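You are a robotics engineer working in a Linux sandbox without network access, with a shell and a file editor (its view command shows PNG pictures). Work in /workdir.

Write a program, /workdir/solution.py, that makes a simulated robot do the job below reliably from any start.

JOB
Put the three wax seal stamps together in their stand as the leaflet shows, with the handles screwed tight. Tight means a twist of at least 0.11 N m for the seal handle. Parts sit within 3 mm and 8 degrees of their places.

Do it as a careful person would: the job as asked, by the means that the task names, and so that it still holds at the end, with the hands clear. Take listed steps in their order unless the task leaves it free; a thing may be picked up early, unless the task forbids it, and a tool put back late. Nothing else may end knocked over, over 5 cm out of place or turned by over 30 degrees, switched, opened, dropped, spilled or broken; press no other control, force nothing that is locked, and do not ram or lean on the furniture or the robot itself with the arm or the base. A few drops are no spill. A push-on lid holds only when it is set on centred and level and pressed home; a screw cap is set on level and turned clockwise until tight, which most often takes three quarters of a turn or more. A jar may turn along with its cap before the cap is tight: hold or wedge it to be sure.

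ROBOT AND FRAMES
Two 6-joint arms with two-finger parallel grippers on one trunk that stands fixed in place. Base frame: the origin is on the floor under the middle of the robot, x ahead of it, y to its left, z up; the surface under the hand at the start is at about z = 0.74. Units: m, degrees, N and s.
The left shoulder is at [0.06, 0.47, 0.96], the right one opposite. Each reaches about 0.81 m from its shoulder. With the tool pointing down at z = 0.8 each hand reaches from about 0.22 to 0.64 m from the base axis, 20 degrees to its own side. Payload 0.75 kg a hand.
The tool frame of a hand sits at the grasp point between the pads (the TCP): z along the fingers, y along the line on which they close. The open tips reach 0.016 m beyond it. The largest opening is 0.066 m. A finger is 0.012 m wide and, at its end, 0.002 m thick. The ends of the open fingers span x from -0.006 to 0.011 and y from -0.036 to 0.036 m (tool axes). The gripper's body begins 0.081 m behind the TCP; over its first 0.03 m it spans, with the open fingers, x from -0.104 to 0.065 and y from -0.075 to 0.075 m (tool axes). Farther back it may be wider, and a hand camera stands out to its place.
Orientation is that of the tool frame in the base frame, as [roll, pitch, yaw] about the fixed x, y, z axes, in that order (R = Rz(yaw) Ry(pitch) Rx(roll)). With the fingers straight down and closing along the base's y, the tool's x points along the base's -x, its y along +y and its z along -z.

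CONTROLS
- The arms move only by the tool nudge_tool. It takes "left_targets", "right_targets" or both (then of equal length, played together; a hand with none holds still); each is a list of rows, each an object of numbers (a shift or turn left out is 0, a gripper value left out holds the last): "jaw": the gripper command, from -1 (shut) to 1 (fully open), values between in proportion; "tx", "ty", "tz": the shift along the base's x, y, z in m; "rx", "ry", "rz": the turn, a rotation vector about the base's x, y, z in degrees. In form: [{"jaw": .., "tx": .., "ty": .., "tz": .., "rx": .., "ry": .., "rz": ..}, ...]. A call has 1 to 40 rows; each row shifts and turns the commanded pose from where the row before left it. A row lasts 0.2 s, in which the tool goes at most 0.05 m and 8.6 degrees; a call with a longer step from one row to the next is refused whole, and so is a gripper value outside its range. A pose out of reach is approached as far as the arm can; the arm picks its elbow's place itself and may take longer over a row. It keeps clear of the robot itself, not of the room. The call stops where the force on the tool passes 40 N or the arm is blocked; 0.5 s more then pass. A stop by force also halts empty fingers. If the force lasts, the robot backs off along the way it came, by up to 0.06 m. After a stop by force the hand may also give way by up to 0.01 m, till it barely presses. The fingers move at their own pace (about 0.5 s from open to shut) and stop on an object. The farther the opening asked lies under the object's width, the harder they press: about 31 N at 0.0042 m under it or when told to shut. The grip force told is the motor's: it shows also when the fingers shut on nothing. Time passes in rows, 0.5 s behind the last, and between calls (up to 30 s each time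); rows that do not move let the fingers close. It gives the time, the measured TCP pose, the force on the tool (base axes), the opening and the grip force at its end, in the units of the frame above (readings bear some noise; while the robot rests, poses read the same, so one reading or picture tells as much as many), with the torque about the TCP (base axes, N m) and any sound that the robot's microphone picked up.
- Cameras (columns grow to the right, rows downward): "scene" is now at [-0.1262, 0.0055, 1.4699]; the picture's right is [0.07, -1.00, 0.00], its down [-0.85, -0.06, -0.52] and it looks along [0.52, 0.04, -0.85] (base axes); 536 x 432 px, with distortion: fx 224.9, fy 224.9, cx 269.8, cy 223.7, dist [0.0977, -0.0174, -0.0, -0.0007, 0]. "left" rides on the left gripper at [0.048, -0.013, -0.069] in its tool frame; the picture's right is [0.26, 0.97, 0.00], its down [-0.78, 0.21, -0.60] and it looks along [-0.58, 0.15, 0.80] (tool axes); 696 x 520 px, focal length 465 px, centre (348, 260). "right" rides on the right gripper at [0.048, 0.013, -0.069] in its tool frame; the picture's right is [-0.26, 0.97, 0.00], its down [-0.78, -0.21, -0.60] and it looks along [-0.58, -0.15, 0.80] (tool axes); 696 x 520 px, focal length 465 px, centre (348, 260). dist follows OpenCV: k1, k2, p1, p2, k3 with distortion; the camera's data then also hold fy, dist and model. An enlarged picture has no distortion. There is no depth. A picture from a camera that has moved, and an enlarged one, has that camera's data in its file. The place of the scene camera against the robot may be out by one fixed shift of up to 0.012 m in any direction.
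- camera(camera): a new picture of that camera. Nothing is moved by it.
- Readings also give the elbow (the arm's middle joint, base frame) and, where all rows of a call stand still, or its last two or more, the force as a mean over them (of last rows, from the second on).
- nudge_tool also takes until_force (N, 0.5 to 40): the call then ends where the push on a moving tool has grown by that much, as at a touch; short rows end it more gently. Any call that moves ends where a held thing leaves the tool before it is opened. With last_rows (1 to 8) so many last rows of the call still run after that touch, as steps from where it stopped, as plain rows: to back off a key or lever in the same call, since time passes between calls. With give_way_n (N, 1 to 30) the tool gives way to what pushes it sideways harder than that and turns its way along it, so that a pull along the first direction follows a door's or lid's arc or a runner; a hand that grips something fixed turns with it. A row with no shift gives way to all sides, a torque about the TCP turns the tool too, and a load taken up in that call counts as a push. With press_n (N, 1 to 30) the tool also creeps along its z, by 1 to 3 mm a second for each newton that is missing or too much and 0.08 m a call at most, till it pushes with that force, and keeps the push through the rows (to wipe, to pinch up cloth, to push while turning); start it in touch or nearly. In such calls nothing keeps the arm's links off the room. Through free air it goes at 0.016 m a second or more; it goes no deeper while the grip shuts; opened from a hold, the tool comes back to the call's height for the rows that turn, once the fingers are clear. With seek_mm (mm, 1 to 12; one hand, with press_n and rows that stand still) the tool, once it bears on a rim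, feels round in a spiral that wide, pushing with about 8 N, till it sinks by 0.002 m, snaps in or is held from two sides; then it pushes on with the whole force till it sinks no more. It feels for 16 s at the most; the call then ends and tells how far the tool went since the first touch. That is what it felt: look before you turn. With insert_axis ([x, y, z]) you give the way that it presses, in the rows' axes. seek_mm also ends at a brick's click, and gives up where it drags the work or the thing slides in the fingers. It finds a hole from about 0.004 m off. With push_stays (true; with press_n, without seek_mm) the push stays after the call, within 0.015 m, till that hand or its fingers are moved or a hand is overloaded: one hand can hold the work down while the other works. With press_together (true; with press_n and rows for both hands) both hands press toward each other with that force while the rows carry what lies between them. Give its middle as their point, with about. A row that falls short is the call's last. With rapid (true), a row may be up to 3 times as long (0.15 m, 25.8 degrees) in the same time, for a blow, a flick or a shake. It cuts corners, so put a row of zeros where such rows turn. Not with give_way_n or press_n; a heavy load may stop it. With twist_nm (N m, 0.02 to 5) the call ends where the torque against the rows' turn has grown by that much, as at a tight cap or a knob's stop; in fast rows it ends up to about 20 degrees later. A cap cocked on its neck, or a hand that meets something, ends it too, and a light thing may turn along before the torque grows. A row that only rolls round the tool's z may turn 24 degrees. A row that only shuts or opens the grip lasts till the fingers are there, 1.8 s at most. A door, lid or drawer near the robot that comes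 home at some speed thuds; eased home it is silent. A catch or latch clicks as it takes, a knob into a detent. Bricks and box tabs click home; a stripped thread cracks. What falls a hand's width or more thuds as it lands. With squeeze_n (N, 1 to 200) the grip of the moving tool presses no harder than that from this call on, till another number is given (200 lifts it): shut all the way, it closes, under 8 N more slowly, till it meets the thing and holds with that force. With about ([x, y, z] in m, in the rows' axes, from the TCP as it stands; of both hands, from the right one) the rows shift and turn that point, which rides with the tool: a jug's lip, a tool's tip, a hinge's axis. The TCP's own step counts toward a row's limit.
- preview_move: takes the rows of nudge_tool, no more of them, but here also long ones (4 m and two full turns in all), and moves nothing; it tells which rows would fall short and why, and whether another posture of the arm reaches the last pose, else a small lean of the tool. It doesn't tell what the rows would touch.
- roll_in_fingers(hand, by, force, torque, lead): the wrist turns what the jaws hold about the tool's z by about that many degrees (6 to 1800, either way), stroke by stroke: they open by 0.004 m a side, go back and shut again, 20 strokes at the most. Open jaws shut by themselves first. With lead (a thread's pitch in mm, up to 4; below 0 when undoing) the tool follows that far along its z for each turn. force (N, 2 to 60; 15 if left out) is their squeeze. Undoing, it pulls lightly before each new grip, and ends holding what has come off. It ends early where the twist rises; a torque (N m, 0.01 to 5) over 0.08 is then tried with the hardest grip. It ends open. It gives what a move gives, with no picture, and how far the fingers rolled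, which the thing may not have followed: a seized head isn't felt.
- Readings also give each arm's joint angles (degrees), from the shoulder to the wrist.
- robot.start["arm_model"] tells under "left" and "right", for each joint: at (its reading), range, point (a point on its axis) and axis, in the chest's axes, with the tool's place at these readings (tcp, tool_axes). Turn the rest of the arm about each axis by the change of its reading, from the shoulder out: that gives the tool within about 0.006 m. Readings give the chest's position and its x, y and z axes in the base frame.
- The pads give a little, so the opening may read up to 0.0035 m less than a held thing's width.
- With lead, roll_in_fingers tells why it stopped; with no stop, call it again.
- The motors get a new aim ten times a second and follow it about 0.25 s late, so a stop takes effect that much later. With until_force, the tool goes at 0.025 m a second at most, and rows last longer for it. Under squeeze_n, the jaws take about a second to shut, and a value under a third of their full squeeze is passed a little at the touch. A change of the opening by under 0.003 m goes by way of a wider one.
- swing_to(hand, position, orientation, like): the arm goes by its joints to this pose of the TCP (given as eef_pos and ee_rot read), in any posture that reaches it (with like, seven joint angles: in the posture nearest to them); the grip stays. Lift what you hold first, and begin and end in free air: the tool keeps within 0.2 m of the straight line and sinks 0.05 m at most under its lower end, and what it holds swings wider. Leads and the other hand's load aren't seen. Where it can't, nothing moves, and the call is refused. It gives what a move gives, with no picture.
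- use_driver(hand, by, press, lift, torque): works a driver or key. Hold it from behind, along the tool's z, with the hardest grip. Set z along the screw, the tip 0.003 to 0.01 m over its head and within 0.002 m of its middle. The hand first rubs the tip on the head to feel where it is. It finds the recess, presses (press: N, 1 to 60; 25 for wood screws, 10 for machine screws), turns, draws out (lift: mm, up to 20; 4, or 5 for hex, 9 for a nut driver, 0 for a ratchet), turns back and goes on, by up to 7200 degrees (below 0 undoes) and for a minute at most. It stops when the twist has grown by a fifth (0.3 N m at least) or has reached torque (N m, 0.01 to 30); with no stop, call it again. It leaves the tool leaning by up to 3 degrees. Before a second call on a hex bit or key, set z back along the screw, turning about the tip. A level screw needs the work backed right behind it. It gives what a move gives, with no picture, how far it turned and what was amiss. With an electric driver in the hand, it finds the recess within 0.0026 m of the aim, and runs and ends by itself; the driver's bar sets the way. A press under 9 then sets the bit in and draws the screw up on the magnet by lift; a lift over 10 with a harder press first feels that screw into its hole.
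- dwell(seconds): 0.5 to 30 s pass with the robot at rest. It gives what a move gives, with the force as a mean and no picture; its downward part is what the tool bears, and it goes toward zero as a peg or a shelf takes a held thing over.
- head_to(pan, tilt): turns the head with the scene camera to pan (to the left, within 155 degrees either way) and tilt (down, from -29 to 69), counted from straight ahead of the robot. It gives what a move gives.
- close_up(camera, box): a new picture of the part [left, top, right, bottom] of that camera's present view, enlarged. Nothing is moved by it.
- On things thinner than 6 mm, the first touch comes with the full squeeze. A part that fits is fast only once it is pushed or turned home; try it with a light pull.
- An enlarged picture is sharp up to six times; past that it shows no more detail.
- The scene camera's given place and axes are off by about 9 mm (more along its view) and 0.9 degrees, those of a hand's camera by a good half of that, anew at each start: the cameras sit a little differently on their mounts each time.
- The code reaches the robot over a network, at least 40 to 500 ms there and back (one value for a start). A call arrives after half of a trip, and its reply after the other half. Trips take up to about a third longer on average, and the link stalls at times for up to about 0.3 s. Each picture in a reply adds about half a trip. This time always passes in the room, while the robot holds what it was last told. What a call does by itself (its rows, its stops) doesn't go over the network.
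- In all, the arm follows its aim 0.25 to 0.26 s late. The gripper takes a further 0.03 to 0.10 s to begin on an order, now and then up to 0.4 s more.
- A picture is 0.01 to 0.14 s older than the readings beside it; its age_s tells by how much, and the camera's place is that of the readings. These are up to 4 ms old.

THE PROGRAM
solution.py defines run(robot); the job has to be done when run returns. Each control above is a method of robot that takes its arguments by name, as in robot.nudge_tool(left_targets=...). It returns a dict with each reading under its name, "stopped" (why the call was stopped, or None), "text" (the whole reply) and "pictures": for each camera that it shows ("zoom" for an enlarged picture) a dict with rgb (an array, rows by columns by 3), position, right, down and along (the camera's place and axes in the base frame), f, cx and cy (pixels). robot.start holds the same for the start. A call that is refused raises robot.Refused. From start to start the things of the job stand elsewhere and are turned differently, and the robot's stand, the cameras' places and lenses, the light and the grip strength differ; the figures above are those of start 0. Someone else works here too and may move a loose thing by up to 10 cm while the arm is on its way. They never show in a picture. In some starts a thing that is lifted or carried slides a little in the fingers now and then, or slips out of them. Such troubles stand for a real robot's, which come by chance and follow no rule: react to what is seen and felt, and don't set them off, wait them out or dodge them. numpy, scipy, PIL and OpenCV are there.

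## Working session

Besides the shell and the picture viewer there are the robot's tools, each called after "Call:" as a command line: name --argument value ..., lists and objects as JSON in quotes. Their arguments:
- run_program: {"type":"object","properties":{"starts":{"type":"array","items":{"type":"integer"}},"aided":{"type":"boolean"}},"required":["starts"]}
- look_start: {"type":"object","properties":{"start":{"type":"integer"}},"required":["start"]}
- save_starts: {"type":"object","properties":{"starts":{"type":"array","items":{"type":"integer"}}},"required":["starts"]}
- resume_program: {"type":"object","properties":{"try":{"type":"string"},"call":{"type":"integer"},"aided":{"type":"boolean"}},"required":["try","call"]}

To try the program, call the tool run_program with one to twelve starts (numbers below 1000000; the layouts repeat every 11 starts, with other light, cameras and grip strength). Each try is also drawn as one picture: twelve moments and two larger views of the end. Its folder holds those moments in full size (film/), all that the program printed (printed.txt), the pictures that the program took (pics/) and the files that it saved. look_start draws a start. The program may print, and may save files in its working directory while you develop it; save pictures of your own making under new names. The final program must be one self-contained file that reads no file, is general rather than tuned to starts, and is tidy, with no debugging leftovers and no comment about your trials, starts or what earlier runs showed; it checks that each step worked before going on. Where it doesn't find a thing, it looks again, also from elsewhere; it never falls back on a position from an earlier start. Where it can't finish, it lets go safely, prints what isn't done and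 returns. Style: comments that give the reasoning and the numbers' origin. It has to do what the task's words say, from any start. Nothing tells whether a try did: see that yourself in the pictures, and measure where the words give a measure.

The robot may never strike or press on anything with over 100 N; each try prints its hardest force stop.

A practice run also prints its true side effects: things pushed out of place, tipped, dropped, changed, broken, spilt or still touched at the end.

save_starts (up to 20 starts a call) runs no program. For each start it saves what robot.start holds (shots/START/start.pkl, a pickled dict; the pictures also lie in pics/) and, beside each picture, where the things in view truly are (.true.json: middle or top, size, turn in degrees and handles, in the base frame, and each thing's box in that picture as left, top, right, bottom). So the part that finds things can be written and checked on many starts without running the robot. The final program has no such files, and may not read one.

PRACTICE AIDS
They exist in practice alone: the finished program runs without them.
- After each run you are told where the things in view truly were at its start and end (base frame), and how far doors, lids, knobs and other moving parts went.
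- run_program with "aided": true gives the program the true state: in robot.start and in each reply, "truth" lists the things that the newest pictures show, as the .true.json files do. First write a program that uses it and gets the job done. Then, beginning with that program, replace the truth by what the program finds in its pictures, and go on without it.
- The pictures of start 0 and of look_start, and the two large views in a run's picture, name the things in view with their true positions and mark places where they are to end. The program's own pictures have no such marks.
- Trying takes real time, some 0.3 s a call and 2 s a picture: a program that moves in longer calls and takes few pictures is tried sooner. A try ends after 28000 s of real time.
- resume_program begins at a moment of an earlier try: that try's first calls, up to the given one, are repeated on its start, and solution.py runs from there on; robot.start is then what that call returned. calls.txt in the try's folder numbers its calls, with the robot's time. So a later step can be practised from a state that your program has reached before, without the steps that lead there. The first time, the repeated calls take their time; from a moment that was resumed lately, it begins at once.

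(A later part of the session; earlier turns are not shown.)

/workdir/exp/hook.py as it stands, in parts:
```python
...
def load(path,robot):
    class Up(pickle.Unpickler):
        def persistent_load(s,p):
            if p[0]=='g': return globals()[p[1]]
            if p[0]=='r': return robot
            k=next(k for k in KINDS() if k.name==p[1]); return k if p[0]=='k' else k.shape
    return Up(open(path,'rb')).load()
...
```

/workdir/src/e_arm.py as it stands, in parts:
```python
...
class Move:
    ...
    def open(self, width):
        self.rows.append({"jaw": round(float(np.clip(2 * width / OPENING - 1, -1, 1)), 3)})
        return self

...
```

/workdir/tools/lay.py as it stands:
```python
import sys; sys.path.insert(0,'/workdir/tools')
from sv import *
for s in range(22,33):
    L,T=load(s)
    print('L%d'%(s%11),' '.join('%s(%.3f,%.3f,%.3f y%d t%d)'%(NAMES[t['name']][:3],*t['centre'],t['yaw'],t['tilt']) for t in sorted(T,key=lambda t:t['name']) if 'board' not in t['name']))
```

```bash
cd /workdir && cat tools/c1.py tools/c2.py tools/c3.py | head -120; python3 tools/lay.py | head -150
```

```text
from case import *
for run in sys.argv[1:]:
  for n in numbers(run):
    job,w,shot,th,c=case(run,n)
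    if th is w.board: continue
    f=w.fit(shot,th)
    if f.count<20: continue
    T0,_,S0=w.belief.expect(w.relation(shot,th))
    w.belief.loosen(th,covariance(2*MM,2*DEG,about=th.local[:3,:3]@th.kind.middle))
    t=time.time(); g=w.fit(shot,th,24); t=time.time()-t
    d=change(g.T,T0); sur=d@np.linalg.inv(S0+np.linalg.inv(g.information+spread(.01,.2)))@d
    m0,m1=apply(f.T,th.kind.middle),apply(g.T,th.kind.middle); along=(m1-m0)@unit(m0); side=norm(np.cross(m1-m0,unit(m0)))
    if g.support-f.support>.03 or sur>12: print(run[4:],n,shot.arm.name[0],th,'tight %.2f n%d free %.2f sur %.0f along %.1f side %.1f dist %.0f'%(f.support,f.count,g.support,sur,along*1e3,side*1e3,norm(m0)*1e3))
from case import *
ims=[];lab=[]
for a in sys.argv[1:]:
    s,n=a.split(':'); job,w,shot,th,c=case('020_start'+s,int(n))
    f=w.fit(shot,th); w.belief.loosen(th,covariance(2*MM,2*DEG,about=th.local[:3,:3]@th.kind.middle)); g=w.fit(shot,th,24)
    im=over(w,shot,th,(g.T,f.T)); ims.append(cv2.resize(im[:260],None,fx=1.4,fy=1.4,interpolation=cv2.INTER_CUBIC)); lab.append(a+' green free %.2f, magenta tight %.2f'%(g.support,f.support))
mont(ims,2,1,labels=lab)
from case import *
job,w,shot,th,c=case('020_start6',30)
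C=shot.camera(w.belief.value)
print('stand',w.stand.pose()[:3,3]*1e3,'table',w.table,'die expected',th.pose()[:3,3]*1e3,'arm err',shot.arm.error()/DEG)
w.belief.loosen(th,covariance(3*MM,2*DEG)); g=w.fit(shot,th,24); print('die free',(C@g.T)[:3,3]*1e3,g.support,np.sqrt(np.diag(np.linalg.inv(g.information+spread(.1,1))))*U)
Ts=w.relation(shot,w.stand)(w.belief.value); d=(g.T-w.relation(shot,th)(w.belief.value))[:3,3]
f2=fit_pose([(shot.view,STAND.shape)],shifted(Ts,d),spread(1*MM,1*DEG),others=w.in_front(shot,w.stand))
print(f2.support,change(C@f2.T,C@Ts)*U)
ims=[over(w,shot,w.stand,(Ts,)),over(w,shot,w.stand,(shifted(Ts,d),)),over(w,shot,th,(g.T,w.relation(shot,th)(w.belief.value)))]
mont([cv2.resize(i[:220,:560],None,fx=1.7,fy=1.7,interpolation=cv2.INTER_CUBIC) for i in ims],2,1)
for n in (19,22,23,24,25,26,27,28,29,30,35,38,46,51):
    job,w,shot,th,c=case('020_start6',n); print(n,th,'stand',w.stand.pose()[:3,3]*1e3,'L',w.arms[0].error()/DEG, 'mount',change(w.belief.value['left','mount'],w.arms[0].told_mount)*U)
L0 hex(0.267,0.261,0.761 y69 t0) obl(0.505,0.195,0.770 y31 t0) col(0.351,0.055,0.746 y-98 t0) col(0.481,-0.233,0.755 y-68 t0) col(0.597,-0.006,0.755 y13 t0) han(0.526,-0.244,0.785 y-120 t0) han(0.578,0.224,0.785 y124 t0) han(0.307,-0.098,0.776 y-71 t0) sta(0.540,0.020,0.760 y-90 t0) squ(0.457,-0.084,0.770 y-126 t0)
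L1 hex(0.602,0.198,0.770 y109 t0) obl(0.365,0.316,0.761 y23 t0) col(0.667,0.317,0.746 y-123 t0) col(0.478,0.220,0.755 y77 t0) col(0.622,-0.273,0.746 y40 t0) han(0.598,-0.212,0.785 y-34 t0) han(0.373,0.188,0.776 y-17 t0) han(0.520,-0.136,0.785 y78 t0) sta(0.540,0.020,0.760 y-90 t0) squ(0.374,-0.067,0.761 y-110 t0) lea(0.786,0.017,0.873 y-80 t0)
L2 hex(0.580,0.274,0.770 y142 t0) obl(0.345,0.102,0.761 y65 t0) col(0.384,0.237,0.746 y91 t0) col(0.481,-0.114,0.755 y-114 t0) col(0.439,-0.243,0.755 y130 t0) han(0.379,-0.062,0.753 y85 t87) han(0.315,0.266,0.776 y136 t0) han(0.452,0.160,0.785 y116 t0) sta(0.540,0.020,0.760 y-90 t0) squ(0.549,-0.187,0.770 y-33 t0)
L3 hex(0.565,-0.248,0.770 y43 t0) obl(0.488,0.232,0.770 y-146 t0) col(0.661,0.120,0.755 y162 t0) col(0.447,0.098,0.748 y89 t90) col(0.479,0.038,0.755 y15 t0) han(0.695,-0.190,0.755 y95 t95) han(0.548,0.269,0.776 y-19 t0) han(0.383,0.001,0.776 y29 t0) sta(0.590,-0.030,0.760 y-90 t0) squ(0.620,-0.265,0.770 y174 t0)
L4 hex(0.631,-0.160,0.765 y-112 t25) obl(0.590,0.185,0.770 y74 t0) col(0.438,0.260,0.755 y54 t0) col(0.508,-0.132,0.755 y17 t0) col(0.383,0.066,0.746 y-170 t0) han(0.535,-0.281,0.754 y-3 t90) han(0.354,0.202,0.776 y101 t0) han(0.305,-0.149,0.776 y-104 t0) sta(0.540,0.020,0.760 y-90 t0) squ(0.476,0.341,0.761 y-168 t0)
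L5 hex(0.510,0.369,0.761 y-175 t0) obl(0.337,0.117,0.761 y-145 t0) col(0.628,-0.099,0.746 y137 t0) col(0.596,0.319,0.746 y15 t0) col(0.604,-0.191,0.755 y53 t0) han(0.457,0.028,0.785 y5 t0) han(0.523,0.270,0.785 y101 t0) han(0.445,-0.281,0.753 y-1 t83) sta(0.540,0.020,0.760 y-90 t0) squ(0.612,-0.237,0.770 y-47 t0)
L6 hex(0.356,-0.123,0.761 y-100 t0) obl(0.369,-0.011,0.761 y115 t0) col(0.532,-0.129,0.755 y-12 t0) col(0.571,0.212,0.755 y135 t0) col(0.384,-0.196,0.746 y180 t0) han(0.561,-0.234,0.785 y24 t0) han(0.337,0.158,0.776 y-169 t0) han(0.470,0.109,0.785 y-163 t0) sta(0.540,0.020,0.760 y-90 t0) squ(0.516,0.219,0.770 y88 t0)
L7 hex(0.413,0.273,0.761 y66 t0) obl(0.539,0.211,0.770 y12 t0) col(0.584,0.215,0.755 y-1 t0) col(0.343,0.131,0.746 y43 t0) col(0.417,-0.053,0.755 y-97 t0) han(0.593,-0.246,0.785 y-30 t0) han(0.345,-0.007,0.776 y-125 t0) han(0.371,-0.184,0.776 y-176 t0) sta(0.540,-0.030,0.760 y-90 t0) squ(0.652,0.246,0.761 y-9 t0)
L8 hex(0.416,-0.178,0.761 y40 t0) obl(0.605,0.330,0.761 y-121 t0) col(0.537,-0.104,0.755 y-111 t0) col(0.580,0.378,0.746 y-174 t0) col(0.682,0.120,0.748 y-91 t90) han(0.504,-0.048,0.785 y-34 t0) han(0.424,0.010,0.776 y61 t0) han(0.552,-0.174,0.785 y72 t0) sta(0.590,0.020,0.760 y-90 t0) squ(0.408,0.143,0.761 y114 t0)
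L9 hex(0.570,-0.204,0.770 y-84 t0) obl(0.498,0.226,0.770 y-77 t0) col(0.626,0.276,0.748 y-92 t90) col(0.519,0.284,0.755 y-56 t0) col(0.641,-0.131,0.746 y112 t0) han(0.336,0.004,0.776 y31 t0) han(0.365,0.231,0.776 y-146 t0) han(0.367,-0.190,0.776 y-23 t0) sta(0.540,0.020,0.760 y-90 t0) squ(0.422,0.182,0.770 y87 t0)
L10 hex(0.606,-0.084,0.770 y104 t0) obl(0.416,0.236,0.761 y-100 t0) col(0.399,0.076,0.748 y87 t90) col(0.595,0.153,0.755 y-110 t0) col(0.542,-0.225,0.755 y-77 t0) han(0.572,-0.281,0.785 y169 t0) han(0.521,0.176,0.785 y-109 t0) han(0.353,-0.278,0.776 y11 t0) sta(0.540,-0.080,0.760 y-90 t0) squ(0.381,-0.197,0.761 y126 t0)
```

```bash
cd /workdir && cut -c1-190 runs/020_start6/dbg.txt | sed -n 14,150p
```

```text
[18 27s]   take_post -> True l [429.2  15.9 890.5] az-22 l11 bend41 w65.7 F[-1.  3.  3.] M[0.26 0.31 0.02] cpu 0.1
[19 27s]     see None #13 l stand sup 0.24 n 617 sur 2.2 d [ 22.7 -14.8  27.5  -3.1  -3.2   0.1] 0.3s 
[19 27s] take_post left . -1.2085 0.4363
[20 31s]   take_post -> True l [471.7 113.5 861.1] az-67 l20 bend71 w65.7 F[ 2. -2.  6.] M[ 0.27  0.28 -0.11] cpu 0.1
[21 31s]     see None #14 l stand sup 0.26 n 684 sur 5.5 d [12.  19.3  4.6 -2.1  1.1  4.1] 0.3s 
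[26 38s] take_post right . 0.3299 0.0000
[28 45s]   take_post -> True r [427.8 -22.2 886.8] az22 l10 bend43 w65.7 F[-14. -18.  -1.] M[-0.21  0.26 -0.04] cpu 0.1
[29 45s]     see True #15 r stand sup 0.75 n 620 sur 12.3 d [-0.2 34.3  6.7 -0.6 -3.4  2.2] 0.3s 
[29 45s]     see True #16 r board sup 0.66 n 201 sur 5.2 d [ 0.6  0.1 -0.5 -0.2  0.1 -0.3] 0.0s 
[29 45s] take_post right . 1.2026 0.4363
[30 50s]   take_post -> True r [ 468.8 -124.3  852.1] az67 l25 bend78 w65.7 F[3. 3. 5.] M[-0.22  0.26  0.11] cpu 0.1
[31 50s]     see True #17 r stand sup 0.72 n 579 sur 8.2 d [-1.  -3.1  1.  -0.3 -0.9 -0.3] 0.2s 
[31 50s]     see True #18 r board sup 0.71 n 277 sur 2.0 d [ 0.3  0.1 -0.3 -0.  -0.1  0. ] 0.0s 
[32 55s] search
[32 55s]   search -> None  cpu 0.0
[32 55s]   next_move -> plan square die [0.513, 0.223, 0.75] direct True  cpu 1.8
[32 55s] transfer plan square die [0.513, 0.223, 0.75] direct True
[35 62s]     see True #19 l square die sup 0.65 n 230 sur 2.3 d [  7.6 -10.2   0.3  -1.9   0.4   4.2] 0.2s err [1.4 1.6 0.7] tilt 0/0 yaw 2/88.0
[35 62s]     see True #20 l collar sup 0.71 n 56 sur 2.9 d [ 1.7  3.8  0.7 -0.2 -0.3 -1.8] 0.1s err [0.8 2.9 1.3] tilt 0/0 yaw -3/135.0
[35 62s]     see True #21 l yellow handle sup 0.58 n 64 sur 11.1 d [ 3.2 -4.6  3.  -1.   0.1  4.3] 0.1s err [-1.7  3.7  1.5] tilt 0/0 yaw 1/-163.0
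[37 66s]     see True #22 l square die sup 0.66 n 318 sur 5.9 d [-1.8 -0.6  0.3  0.3  0.3  0.2] 0.2s err [-1.   4.1  1.5] tilt 0/0 yaw -1/88.0
[38 68s]   reach_for -> True l [514.3 223.3 793. ] az-39 l20 bend83 w23.9 F[11. -6. -7.] M[-0.18 -0.25  0.1 ] cpu 0.6
[40 71s]   pick -> True  cpu 0.6
[42 74s]     see True #23 l square die sup 0.66 n 250 sur 1.6 d [-0.6  0.8  1.  -0.   0.2 -0. ] 0.2s err [0.6 3.5 2. ] tilt 0/0 yaw -0/89.0
[42 74s]     see True #24 l stand sup 0.60 n 560 sur 8.7 d [ 1.4 -0.5  2.8 -0.7 -0.7  0.7] 0.2s 
[42 74s] insert left seat square die .
[42 74s] take_post right . 0.9013 0.5236
[43 80s]   take_post -> True r [398.3  12.4 824.5] az37 l35 bend75 w65.7 F[2. 4. 5.] M[-0.28  0.11 -0.21] cpu 0.1
[45 82s]     see True #25 l stand sup 0.58 n 568 sur 2.7 d [ 0.3  0.3  0.2 -0.  -0.1 -0. ] 0.0s 
[45 82s]     see True #26 l square die sup 0.67 n 247 sur 0.2 d [-0.  -0.   0.1 -0.2 -0.   0.1] 0.2s err [-2.6  6.  -2.7] tilt 0/1 yaw 0/90.0
[46 82s]     see True #27 r stand sup 0.66 n 934 sur 2.8 d [ 0.2  0.9  1.3 -0.  -0.3  0.2] 0.4s 
[46 82s]     see True #28 r square die sup 0.55 n 285 sur 10.3 d [-0.7  0.3  1.4 -0.2 -0.2  0. ] 0.1s err [-3.9  6.1 -0.7] tilt 0/1 yaw 0/90.0
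[50 88s]   trim -> 0.0005 l [537.   85.2 817.3] az-37 l20 bend50 w6.5 F[-8.  8.  1.] M[-0.28 -0.19  0.01] cpu 0.0
[51 90s]   lower -> -0.0009 l [536.7  84.9 804.5] az-37 l20 bend51 w6.4 F[ 3. -3. 10.] M[ 0.44  0.35 -0.03] cpu 0.0
[54 94s]   release -> . l [523.6  95.  843.1] az-37 l19 bend55 w24.4 F[ 14. -12.  -4.] M[-0.18 -0.31 -0.03] cpu 0.0
[54 94s]     see True #29 l stand sup 0.59 n 547 sur 1.5 d [ 0.3 -0.3  0.8 -0.1 -0.   0.1] 0.4s 
[54 94s]     see True #30 l square die sup 0.63 n 194 sur 11.6 d [-0.8  1.4 -4.7 -0.8 -1.3  1.8] 0.1s err [-3.4  5.2 -2.3] tilt 2/0 yaw 2/92.0
[54 94s]   insert -> None l [523.5  95.2 842.2] az-37 l19 bend55 w24.4 F[ 14. -12.  -4.] M[-0.18 -0.31 -0.03] cpu 1.6
[54 94s]   transfer -> None  cpu 2.6
[54 94s]   next_move -> plan oblong die [0.365, -0.006, 0.739] direct True  cpu 1.4
[54 94s] transfer plan oblong die [0.365, -0.006, 0.739] direct True
[58 107s]     see True #31 r oblong die sup 0.65 n 260 sur 2.6 d [-0.4  2.3 -0.9 -0.1 -0.1 -0.2] 0.2s err [-4.5  7.2 -1.2] tilt 0/0 yaw 25/115.0
[58 107s]     see None #32 r hexagonal die sup 0.00 n 0 sur 0.0 d [0. 0. 0. 0. 0. 0.] 0.0s 
[60 110s]     see True #33 r oblong die sup 0.64 n 360 sur 0.1 d [-0.1 -0.2 -0.2 -0.1 -0.   0. ] 0.2s err [-4.6  7.1 -1.2] tilt 0/0 yaw 25/115.0
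[62 114s]   reach_for -> True r [364.6  -4.7 783.5] az78 l25 bend76 w23.9 F[-3. -4. -6.] M[ 0.04 -0.14  0.04] cpu 0.5
[64 117s]   pick -> True  cpu 0.5
[66 120s]     see True #34 r oblong die sup 0.65 n 329 sur 3.6 d [-0.1 -0.5 -1.3  0.6 -0.7  4.4] 0.2s err [-3.9  3.3 -1.9] tilt 1/0 yaw 4/94.0
[66 120s]     see True #35 r stand sup 0.64 n 541 sur 6.6 d [-0.5 -1.6  0.3 -0.1  0.1  0. ] 0.3s 
[66 120s] insert right seat oblong die .
[66 120s] take_post left . -0.6517 0.5236
[68 128s]   take_post -> True l [386.8  17.8 823.1] az-30 l35 bend82 w66.0 F[ 2. -2.  4.] M[0.31 0.04 0.24] cpu 0.1
[70 130s]     see True #36 r stand sup 0.64 n 525 sur 1.3 d [-0.3  0.   0.2  0.   0.   0. ] 0.3s 
[70 130s]     see True #37 r oblong die sup 0.65 n 332 sur 0.1 d [-0.  -0.   0.   0.   0.   0.2] 0.1s err [-5.8  2.3 -2.1] tilt 0/1 yaw 0/90.0
[71 130s]     see True #38 l stand sup 0.66 n 879 sur 1.3 d [-0.3 -0.8  0.4  0.1 -0.1 -0.1] 0.4s 
[71 130s]     see False #39 l oblong die sup 0.14 n 337 sur 0.2 d [ 0.   0.1 -0.   0.   0.   0. ] 0.0s 
[74 134s]   trim -> 0.0004 r [534.4 -34.8 820.1] az48 l24 bend42 w6.6 F[-20. -19.   1.] M[ 0.23 -0.24  0.  ] cpu 0.0
[75 137s]   lower -> -0.0024 r [533.9 -36.4 810.6] az48 l24 bend43 w6.6 F[-17. -16.   7.] M[ 0.18 -0.33  0.  ] cpu 0.0
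[78 140s]   release -> . r [521.6 -49.6 853.6] az49 l23 bend49 w23.7 F[18. 18. -4.] M[ 0.21 -0.29 -0.01] cpu 0.0
[78 140s]     see True #40 r stand sup 0.67 n 513 sur 0.2 d [-0.1 -0.   0.1  0.   0.  -0. ] 0.2s 
[78 140s]     see True #41 r oblong die sup 0.63 n 201 sur 3.8 d [-0.8 -0.8 -2.1  0.9 -0.9  0.1] 0.1s err [-5.3  4.2 -1.9] tilt 1/0 yaw 0/90.0
[78 140s]   insert -> None r [521.7 -49.6 853.5] az49 l23 bend49 w23.7 F[18. 18. -4.] M[ 0.21 -0.29 -0.01] cpu 1.6
[78 140s]   transfer -> None  cpu 2.7
[78 140s]   next_move -> plan hexagonal die [0.349, -0.119, 0.74] direct True  cpu 0.5
[78 140s] transfer plan hexagonal die [0.349, -0.119, 0.74] direct True
[82 151s]     see True #42 l hexagonal die sup 0.59 n 231 sur 2.9 d [ 2.7 -1.7 -0.5  0.   0.  -2.4] 0.1s err [-4.5  1.6  0.2] tilt 0/0 yaw 50/-100.0
[82 151s]     see None #43 l collar sup 0.08 n 17 sur 0.1 d [-0.1 -0.2  0.2 -0.  -0.  -0. ] 0.0s 
[84 154s]     see True #44 l hexagonal die sup 0.64 n 314 sur 0.6 d [ 0.2  0.1 -0.5  0.1  0.1 -0.1] 0.2s err [-4.1  1.3  0.3] tilt 0/0 yaw 50/-100.0
[86 158s]   reach_for -> True l [ 350.8 -119.8  782. ] az-63 l25 bend37 w24.3 F[ 4. -7.  2.] M[0.32 0.26 0.01] cpu 0.4
[88 161s]   pick -> True  cpu 0.4
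[90 165s]     see True #45 l hexagonal die sup 0.62 n 243 sur 0.8 d [-0.5  1.1  0.1  1.5  0.5 -1.6] 0.1s err [-4.2  2.5  1. ] tilt 2/0 yaw 58/-94.0
[90 165s]     see True #46 l stand sup 0.53 n 382 sur 1.9 d [ 1.3 -0.5  1.  -0.1 -0.2  0. ] 0.2s 
[90 165s] insert left seat hexagonal die .
[90 165s] take_post right . 0.6481 0.5236
[92 172s]   take_post -> True r [386.3 -29.2 825.8] az30 l35 bend84 w66.0 F[2. 3. 6.] M[-0.28  0.04 -0.21] cpu 0.1
[94 174s]     see True #47 l stand sup 0.55 n 406 sur 0.6 d [ 0.3 -0.1  0.3 -0.  -0.1 -0. ] 0.3s 
[94 174s]     see True #48 l hexagonal die sup 0.65 n 246 sur 0.2 d [-0.2  0.2  0.2 -0.1 -0.  -0.2] 0.1s err [-5.7  3.3  0.4] tilt 0/2 yaw 60/-92.0
[95 174s]     see True #49 r stand sup 0.68 n 886 sur 1.5 d [-0.3  0.4  0.3  0.1 -0.   0. ] 0.5s 
[95 174s]     see True #50 r hexagonal die sup 0.43 n 296 sur 2.2 d [-0.1 -0.1  0.3 -0.2 -0.1  0.1] 0.1s err [-5.8  3.5  0.7] tilt 0/2 yaw 60/-92.0
[99 180s]   trim -> 0.0008 l [531.4  25.8 818.1] az-51 l26 bend44 w6.6 F[10. -9. -4.] M[ 0.24  0.18 -0.02] cpu 0.0
[100 182s]   lower -> -0.0011 l [532.5  25.4 806.1] az-51 l27 bend44 w6.6 F[ 12. -11.  10.] M[ 0.38  0.31 -0.03] cpu 0.0
[103 186s]   release -> . l [517.1  42.9 843.5] az-51 l26 bend53 w23.7 F[ 15. -15.  -4.] M[ 0.06 -0.07 -0.04] cpu 0.0
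[103 186s]     see True #51 l stand sup 0.55 n 365 sur 0.1 d [ 0.2 -0.1  0.2 -0.  -0.   0. ] 0.2s 
[103 186s]     see True #52 l hexagonal die sup 0.63 n 191 sur 0.7 d [-0.1 -0.1 -0.5  0.2 -0.3 -1.8] 0.1s err [-6.4  3.6  0.8] tilt 1/0 yaw 58/-93.0
[103 186s]   insert -> None l [517.   43.  843.3] az-51 l26 bend53 w23.7 F[ 15. -15.  -4.] M[ 0.06 -0.07 -0.04] cpu 1.6
[103 186s]   transfer -> None  cpu 2.4
[103 186s]   next_move -> plan collar [0.564, 0.216, 0.75] direct True  cpu 1.4
[103 186s] transfer plan collar [0.564, 0.216, 0.75] direct True
[107 198s]     see True #53 l collar sup 0.72 n 119 sur 0.2 d [-0.4  0.1  0.3 -0.  -0.  -0. ] 0.1s err [-7.6  3.8  1.3] tilt 0/0 yaw -3/135.0
[107 198s]     see None #54 l yellow handle sup 0.00 n 0 sur 0.0 d [0. 0. 0. 0. 0. 0.] 0.0s 
[109 201s]     see True #55 l collar sup 0.74 n 162 sur 0.6 d [-0.1  0.2  0.5 -0.  -0.1  0.2] 0.1s err [-7.9  4.   1.5] tilt 0/0 yaw -3/135.0
[110 202s]   reach_for -> True l [563.1 216.9 771.6] az-25 l15 bend65 w33.5 F[17. -8. -6.] M[0.12 0.38 0.01] cpu 0.4
[112 206s]   pick -> True  cpu 0.4
[114 209s]     see True #56 l collar sup 0.71 n 126 sur 0.1 d [-0.1 -0.   0.3  0.3  0.1 -0. ] 0.1s err [-6.1  3.8  1.2] tilt 0/0 yaw -36/101.0
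[114 209s]     see True #57 l stand sup 0.61 n 379 sur 0.6 d [ 0.2 -0.7  0.5 -0.1 -0.   0. ] 0.2s 
[114 209s]     see None #58 l square die sup 0.16 n 191 sur 0.2 d [-0.1 -0.1  0.   0.  -0.  -0. ] 0.0s 
[114 209s] insert left seat collar .
[114 209s] take_post right . 0.5556 0.5236
[115 215s]   take_post -> True r [387.4  29.2 862.5] az30 l35 bend68 w66.0 F[0. 2. 5.] M[-0.32  0.08 -0.17] cpu 0.1
[117 217s]     see True #59 l stand sup 0.65 n 415 sur 0.1 d [-0.1  0.1 -0.1  0.   0.  -0. ] 0.1s 
[117 217s]     see False #60 l square die sup 0.13 n 183 sur 0.1 d [-0.1 -0.1 -0.   0.  -0.  -0.1] 0.0s 
[117 217s]   insert RAISED the square die has left its seat
[117 217s]   transfer RAISED the square die has left its seat
[117 217s] recover
[123 232s]     see True #61 l collar sup 0.63 n 126 sur 0.0 d [-0.  -0.   0.  -0.1  0.  -0.1] 0.1s err [-5.5  3.  -0. ] tilt 11/11 yaw -67/69.0
[123 232s] set_down left .
[125 236s]   lower -> -0.0014 l [270.1  -2.1 762.4] az-90 l3 bend66 w15.9 F[-3.  7.  9.] M[-0.12  0.    0.  ] cpu 0.0
[128 239s]   release -> . l [271.4   0.5 806.6] az-90 l3 bend66 w33.9 F[ 0. -0. -8.] M[-0.35 -0.09  0.02] cpu 0.0
[128 239s]     see True #62 l collar sup 0.43 n 119 sur 0.2 d [-0.8 -1.2 -0.1  0.   0.  -0.1] 0.1s err [-6.7  3.   1.3] tilt 0/0 yaw -68/69.0
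[128 239s]   set_down -> None l [271.5   0.6 806.6] az-90 l3 bend66 w33.9 F[ 0. -0. -8.] M[-0.35 -0.09  0.02] cpu 0.2
[128 239s] survey
[138 245s]     see True #63 s stand sup 0.68 n 463 sur 3.9 d [-0.2 -0.  -0.   0.  -0.  -0. ] 0.0s 
[138 245s]     see True #64 s collar sup 0.66 n 51 sur 0.0 d [-0.1  0.1  0.   0.   0.   0.9] 0.0s err [141.4  70.   10.4] tilt 0/0 yaw 2/180.0
[138 245s]     see True #65 s collar sup 0.60 n 56 sur 0.0 d [-0.   0.1  0.   0.   0.   0.6] 0.0s err [-6.9  2.6  1.4] tilt 0/0 yaw 1/180.0
[138 245s]     see True #66 s collar sup 0.58 n 61 sur 0.8 d [-1.1  0.6 -0.1  0.  -0.   0.1] 0.5s err [-7.7  3.2  1.3] tilt 0/0 yaw -68/69.0
[138 245s]     see True #67 s red handle sup 0.71 n 71 sur 0.1 d [ 1.1 -0.3 -1.1 -0.   0.  -1. ] 0.0s err [-3.3  1.5 -1.8] tilt 0/0 yaw 1/24.0
[138 245s]     see True #68 s teal handle sup 0.73 n 87 sur 0.0 d [ 0.   0.  -0.1 -0.  -0.  -1. ] 0.0s err [-6.8  2.8  0.7] tilt 0/0 yaw 2/-169.0
[138 245s]     see True #69 s yellow handle sup 0.67 n 84 sur 0.0 d [0.  0.1 0.  0.  0.  0. ] 0.0s err [-6.7  3.1  1. ] tilt 0/0 yaw -1/-163.0
[138 245s]     see True #70 s square die sup 0.58 n 119 sur 0.0 d [ 0.   0.  -0.   0.  -0.  -0.3] 0.0s err [-13.3   2.5   6.7] tilt 0/0 yaw 2/92.0
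[138 245s]   survey -> None  cpu 2.4
[138 245s] search
[138 245s]   search -> None  cpu 0.0
[138 245s]   recover -> None  cpu 3.0
[138 245s]   next_move -> plan square die [0.527, 0.083, 0.772] direct True  cpu 0.6
[138 245s] transfer plan square die [0.527, 0.083, 0.772] direct True
[141 256s]     see True #71 l square die sup 0.40 n 240 sur 3.1 d [ 2.8  2.5 -0.2  0.1 -0.  -0.7] 0.1s err [-10.7   4.7   6.6] tilt 0/0 yaw 2/92.0
[141 256s]     see True #72 l stand sup 0.62 n 420 sur 0.7 d [-0.1 -0.1  0.3 -0.   0.1  0.1] 0.2s 
[141 256s]     see None #73 l yellow handle sup 0.00 n 0 sur 0.0 d [0. 0. 0. 0. 0. 0.] 0.0s 
[143 260s]     see True #74 l square die sup 0.35 n 259 sur 0.4 d [-0.2  0.1 -0.4  0.   0.  -0.1] 0.2s err [-10.7   4.7   6.5] tilt 0/0 yaw 2/92.0
[143 260s]   reach_for -> True l [526.7  86.  814.9] az-36 l25 bend61 w23.9 F[-11.   8.   4.] M[ 0.3   0.23 -0.01] cpu 0.7
[145 263s]   pick -> True  cpu 0.7
[147 266s]     see True #75 l square die sup 0.48 n 264 sur 4.7 d [ 2.1 -2.1 -1.5 -1.8 -2.8 -1.1] 0.2s err [-8.5  4.6  5.2] tilt 3/0 yaw -1/90.0
[147 266s]     see True #76 l stand sup 0.58 n 374 sur 1.5 d [ 0.2  0.1  0.5 -0.  -0.   0.1] 0.3s 
[147 266s] insert left seat square die .
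[147 266s] take_post right . 0.9246 0.5236
[148 272s]   take_post -> True r [450.7 -48.3 826.9] az68 l35 bend78 w66.0 F[3. 2. 5.] M[-0.23  0.25  0.2 ] cpu 0.1
[150 274s]     see True #77 l stand sup 0.55 n 384 sur 0.4 d [-0.2 -0.2  0.  -0.   0.  -0. ] 0.4s 
[150 274s]     see True #78 l square die sup 0.58 n 262 sur 3.0 d [ 1.  -0.4 -1.8  0.9  0.2  0.3] 0.1s err [-7.7  4.   2.6] tilt 1/3 yaw 0/91.0
```

```bash
cd /workdir && cp -r src src_020 && python3 - <<'EOF'
import pickle
for r in ('020_start1','020_start2','020_start9'):
    L=pickle.load(open(f'runs/{r}/log.pkl','rb')); n=0
    for i,l in enumerate(L):
        ks=[k for k in l[2] if 'reach' in k]
        if ks or l[2].get('stopped'):
            n+=1
            if n<4: print(r,i,l[0],ks,[str(l[2][k])[:200] for k in ks],l[2].get('stopped'))
L=pickle.load(open('runs/020_start6/log.pkl','rb'))
print([k for k in L[50][2]]); print(L[50][2]['text'][:900])
EOF
```

```text
020_start1 128 nudge_tool ['left hand out of reach, approached as far as the arm can'] ["row 2 (row 2: the arm would meet the robot's body; short by 0.004 m and 0.0 degrees)"] None
020_start1 129 nudge_tool ['left hand out of reach, approached as far as the arm can'] ["row 7 (row 7: the arm would meet the robot's body; short by 0.003 m and 0.0 degrees)"] None
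020_start1 367 nudge_tool ['left hand out of reach, approached as far as the arm can'] ["row 7 (row 7: the arm would meet the robot's body; short by 0.007 m and 0.0 degrees)"] None
020_start2 47 nudge_tool [] [] stopped in row 9 (right hand): the held thing left the tool; the commanded pose is now the measured one
020_start2 515 nudge_tool ['right hand out of reach, approached as far as the arm can'] ["row 34 (row 34: the arm would meet the robot's body; short by 0.012 m and 0.0 degrees)"] None
020_start2 517 nudge_tool ['right hand out of reach, approached as far as the arm can'] ["row 3 (row 3: the arm would meet the robot's body; short by 0.005 m and 0.0 degrees)"] None
['stopped', 'text', 'time', 'left_eef_pos', 'left_ee_rot', 'left_wrist_force', 'left_torque', 'left_gripper_width', 'left_grip_force', 'left_joint angles', 'left_elbow', 'right_eef_pos', 'right_ee_rot', 'right_wrist_force', 'right_torque', 'right_gripper_width', 'right_grip_force', 'right_joint angles', 'right_elbow', "left joints allow a turn about the tool's z of", 'chest position', 'chest axes', 'head pan, tilt', 'truth', 'pictures']
time: 90.5
left_eef_pos: [0.5395, 0.0743, 0.8085]
left_ee_rot: [-177.2, 22.0, 149.8]
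left_wrist_force: [3.1, -2.7, 10.5]
left_torque: [0.44, 0.35, -0.03]
left_gripper_width: 0.0064
left_grip_force: 24.6
left_joint angles: [39.8, 50.2, 0.0, 62.0, -1.1, 45.7, 9.6]
left_elbow: [0.2662, 0.298, 1.1071]
right_eef_pos: [0.3889, 0.0221, 0.8255]
right_ee_rot: [-178.1, 37.1, -137.5]
right_wrist_force: [1.0, -0.5, 4.2]
right_torque: [-0.17, 0.08, -0.12]
right_gripper_width: 0.0657
right_grip_force: 0.0
right_joint angles: [60.5, 38.4, 0.0, 86.9, -33.7, 23.1, 46.2]
right_elbow: [0.1752, -0.2672, 1.1581]
left joints allow a turn about the tool's z of: [180.0, -160.0]
chest position: [-0.0002, -0.0001, 0.96]
chest axes: [[1.0, 0.0, 0.0002], [0.0, 1.0, 0.0], [-0.0002, 0.0, 1.0]]
head pan, tilt: [0.1, 48.1]
```

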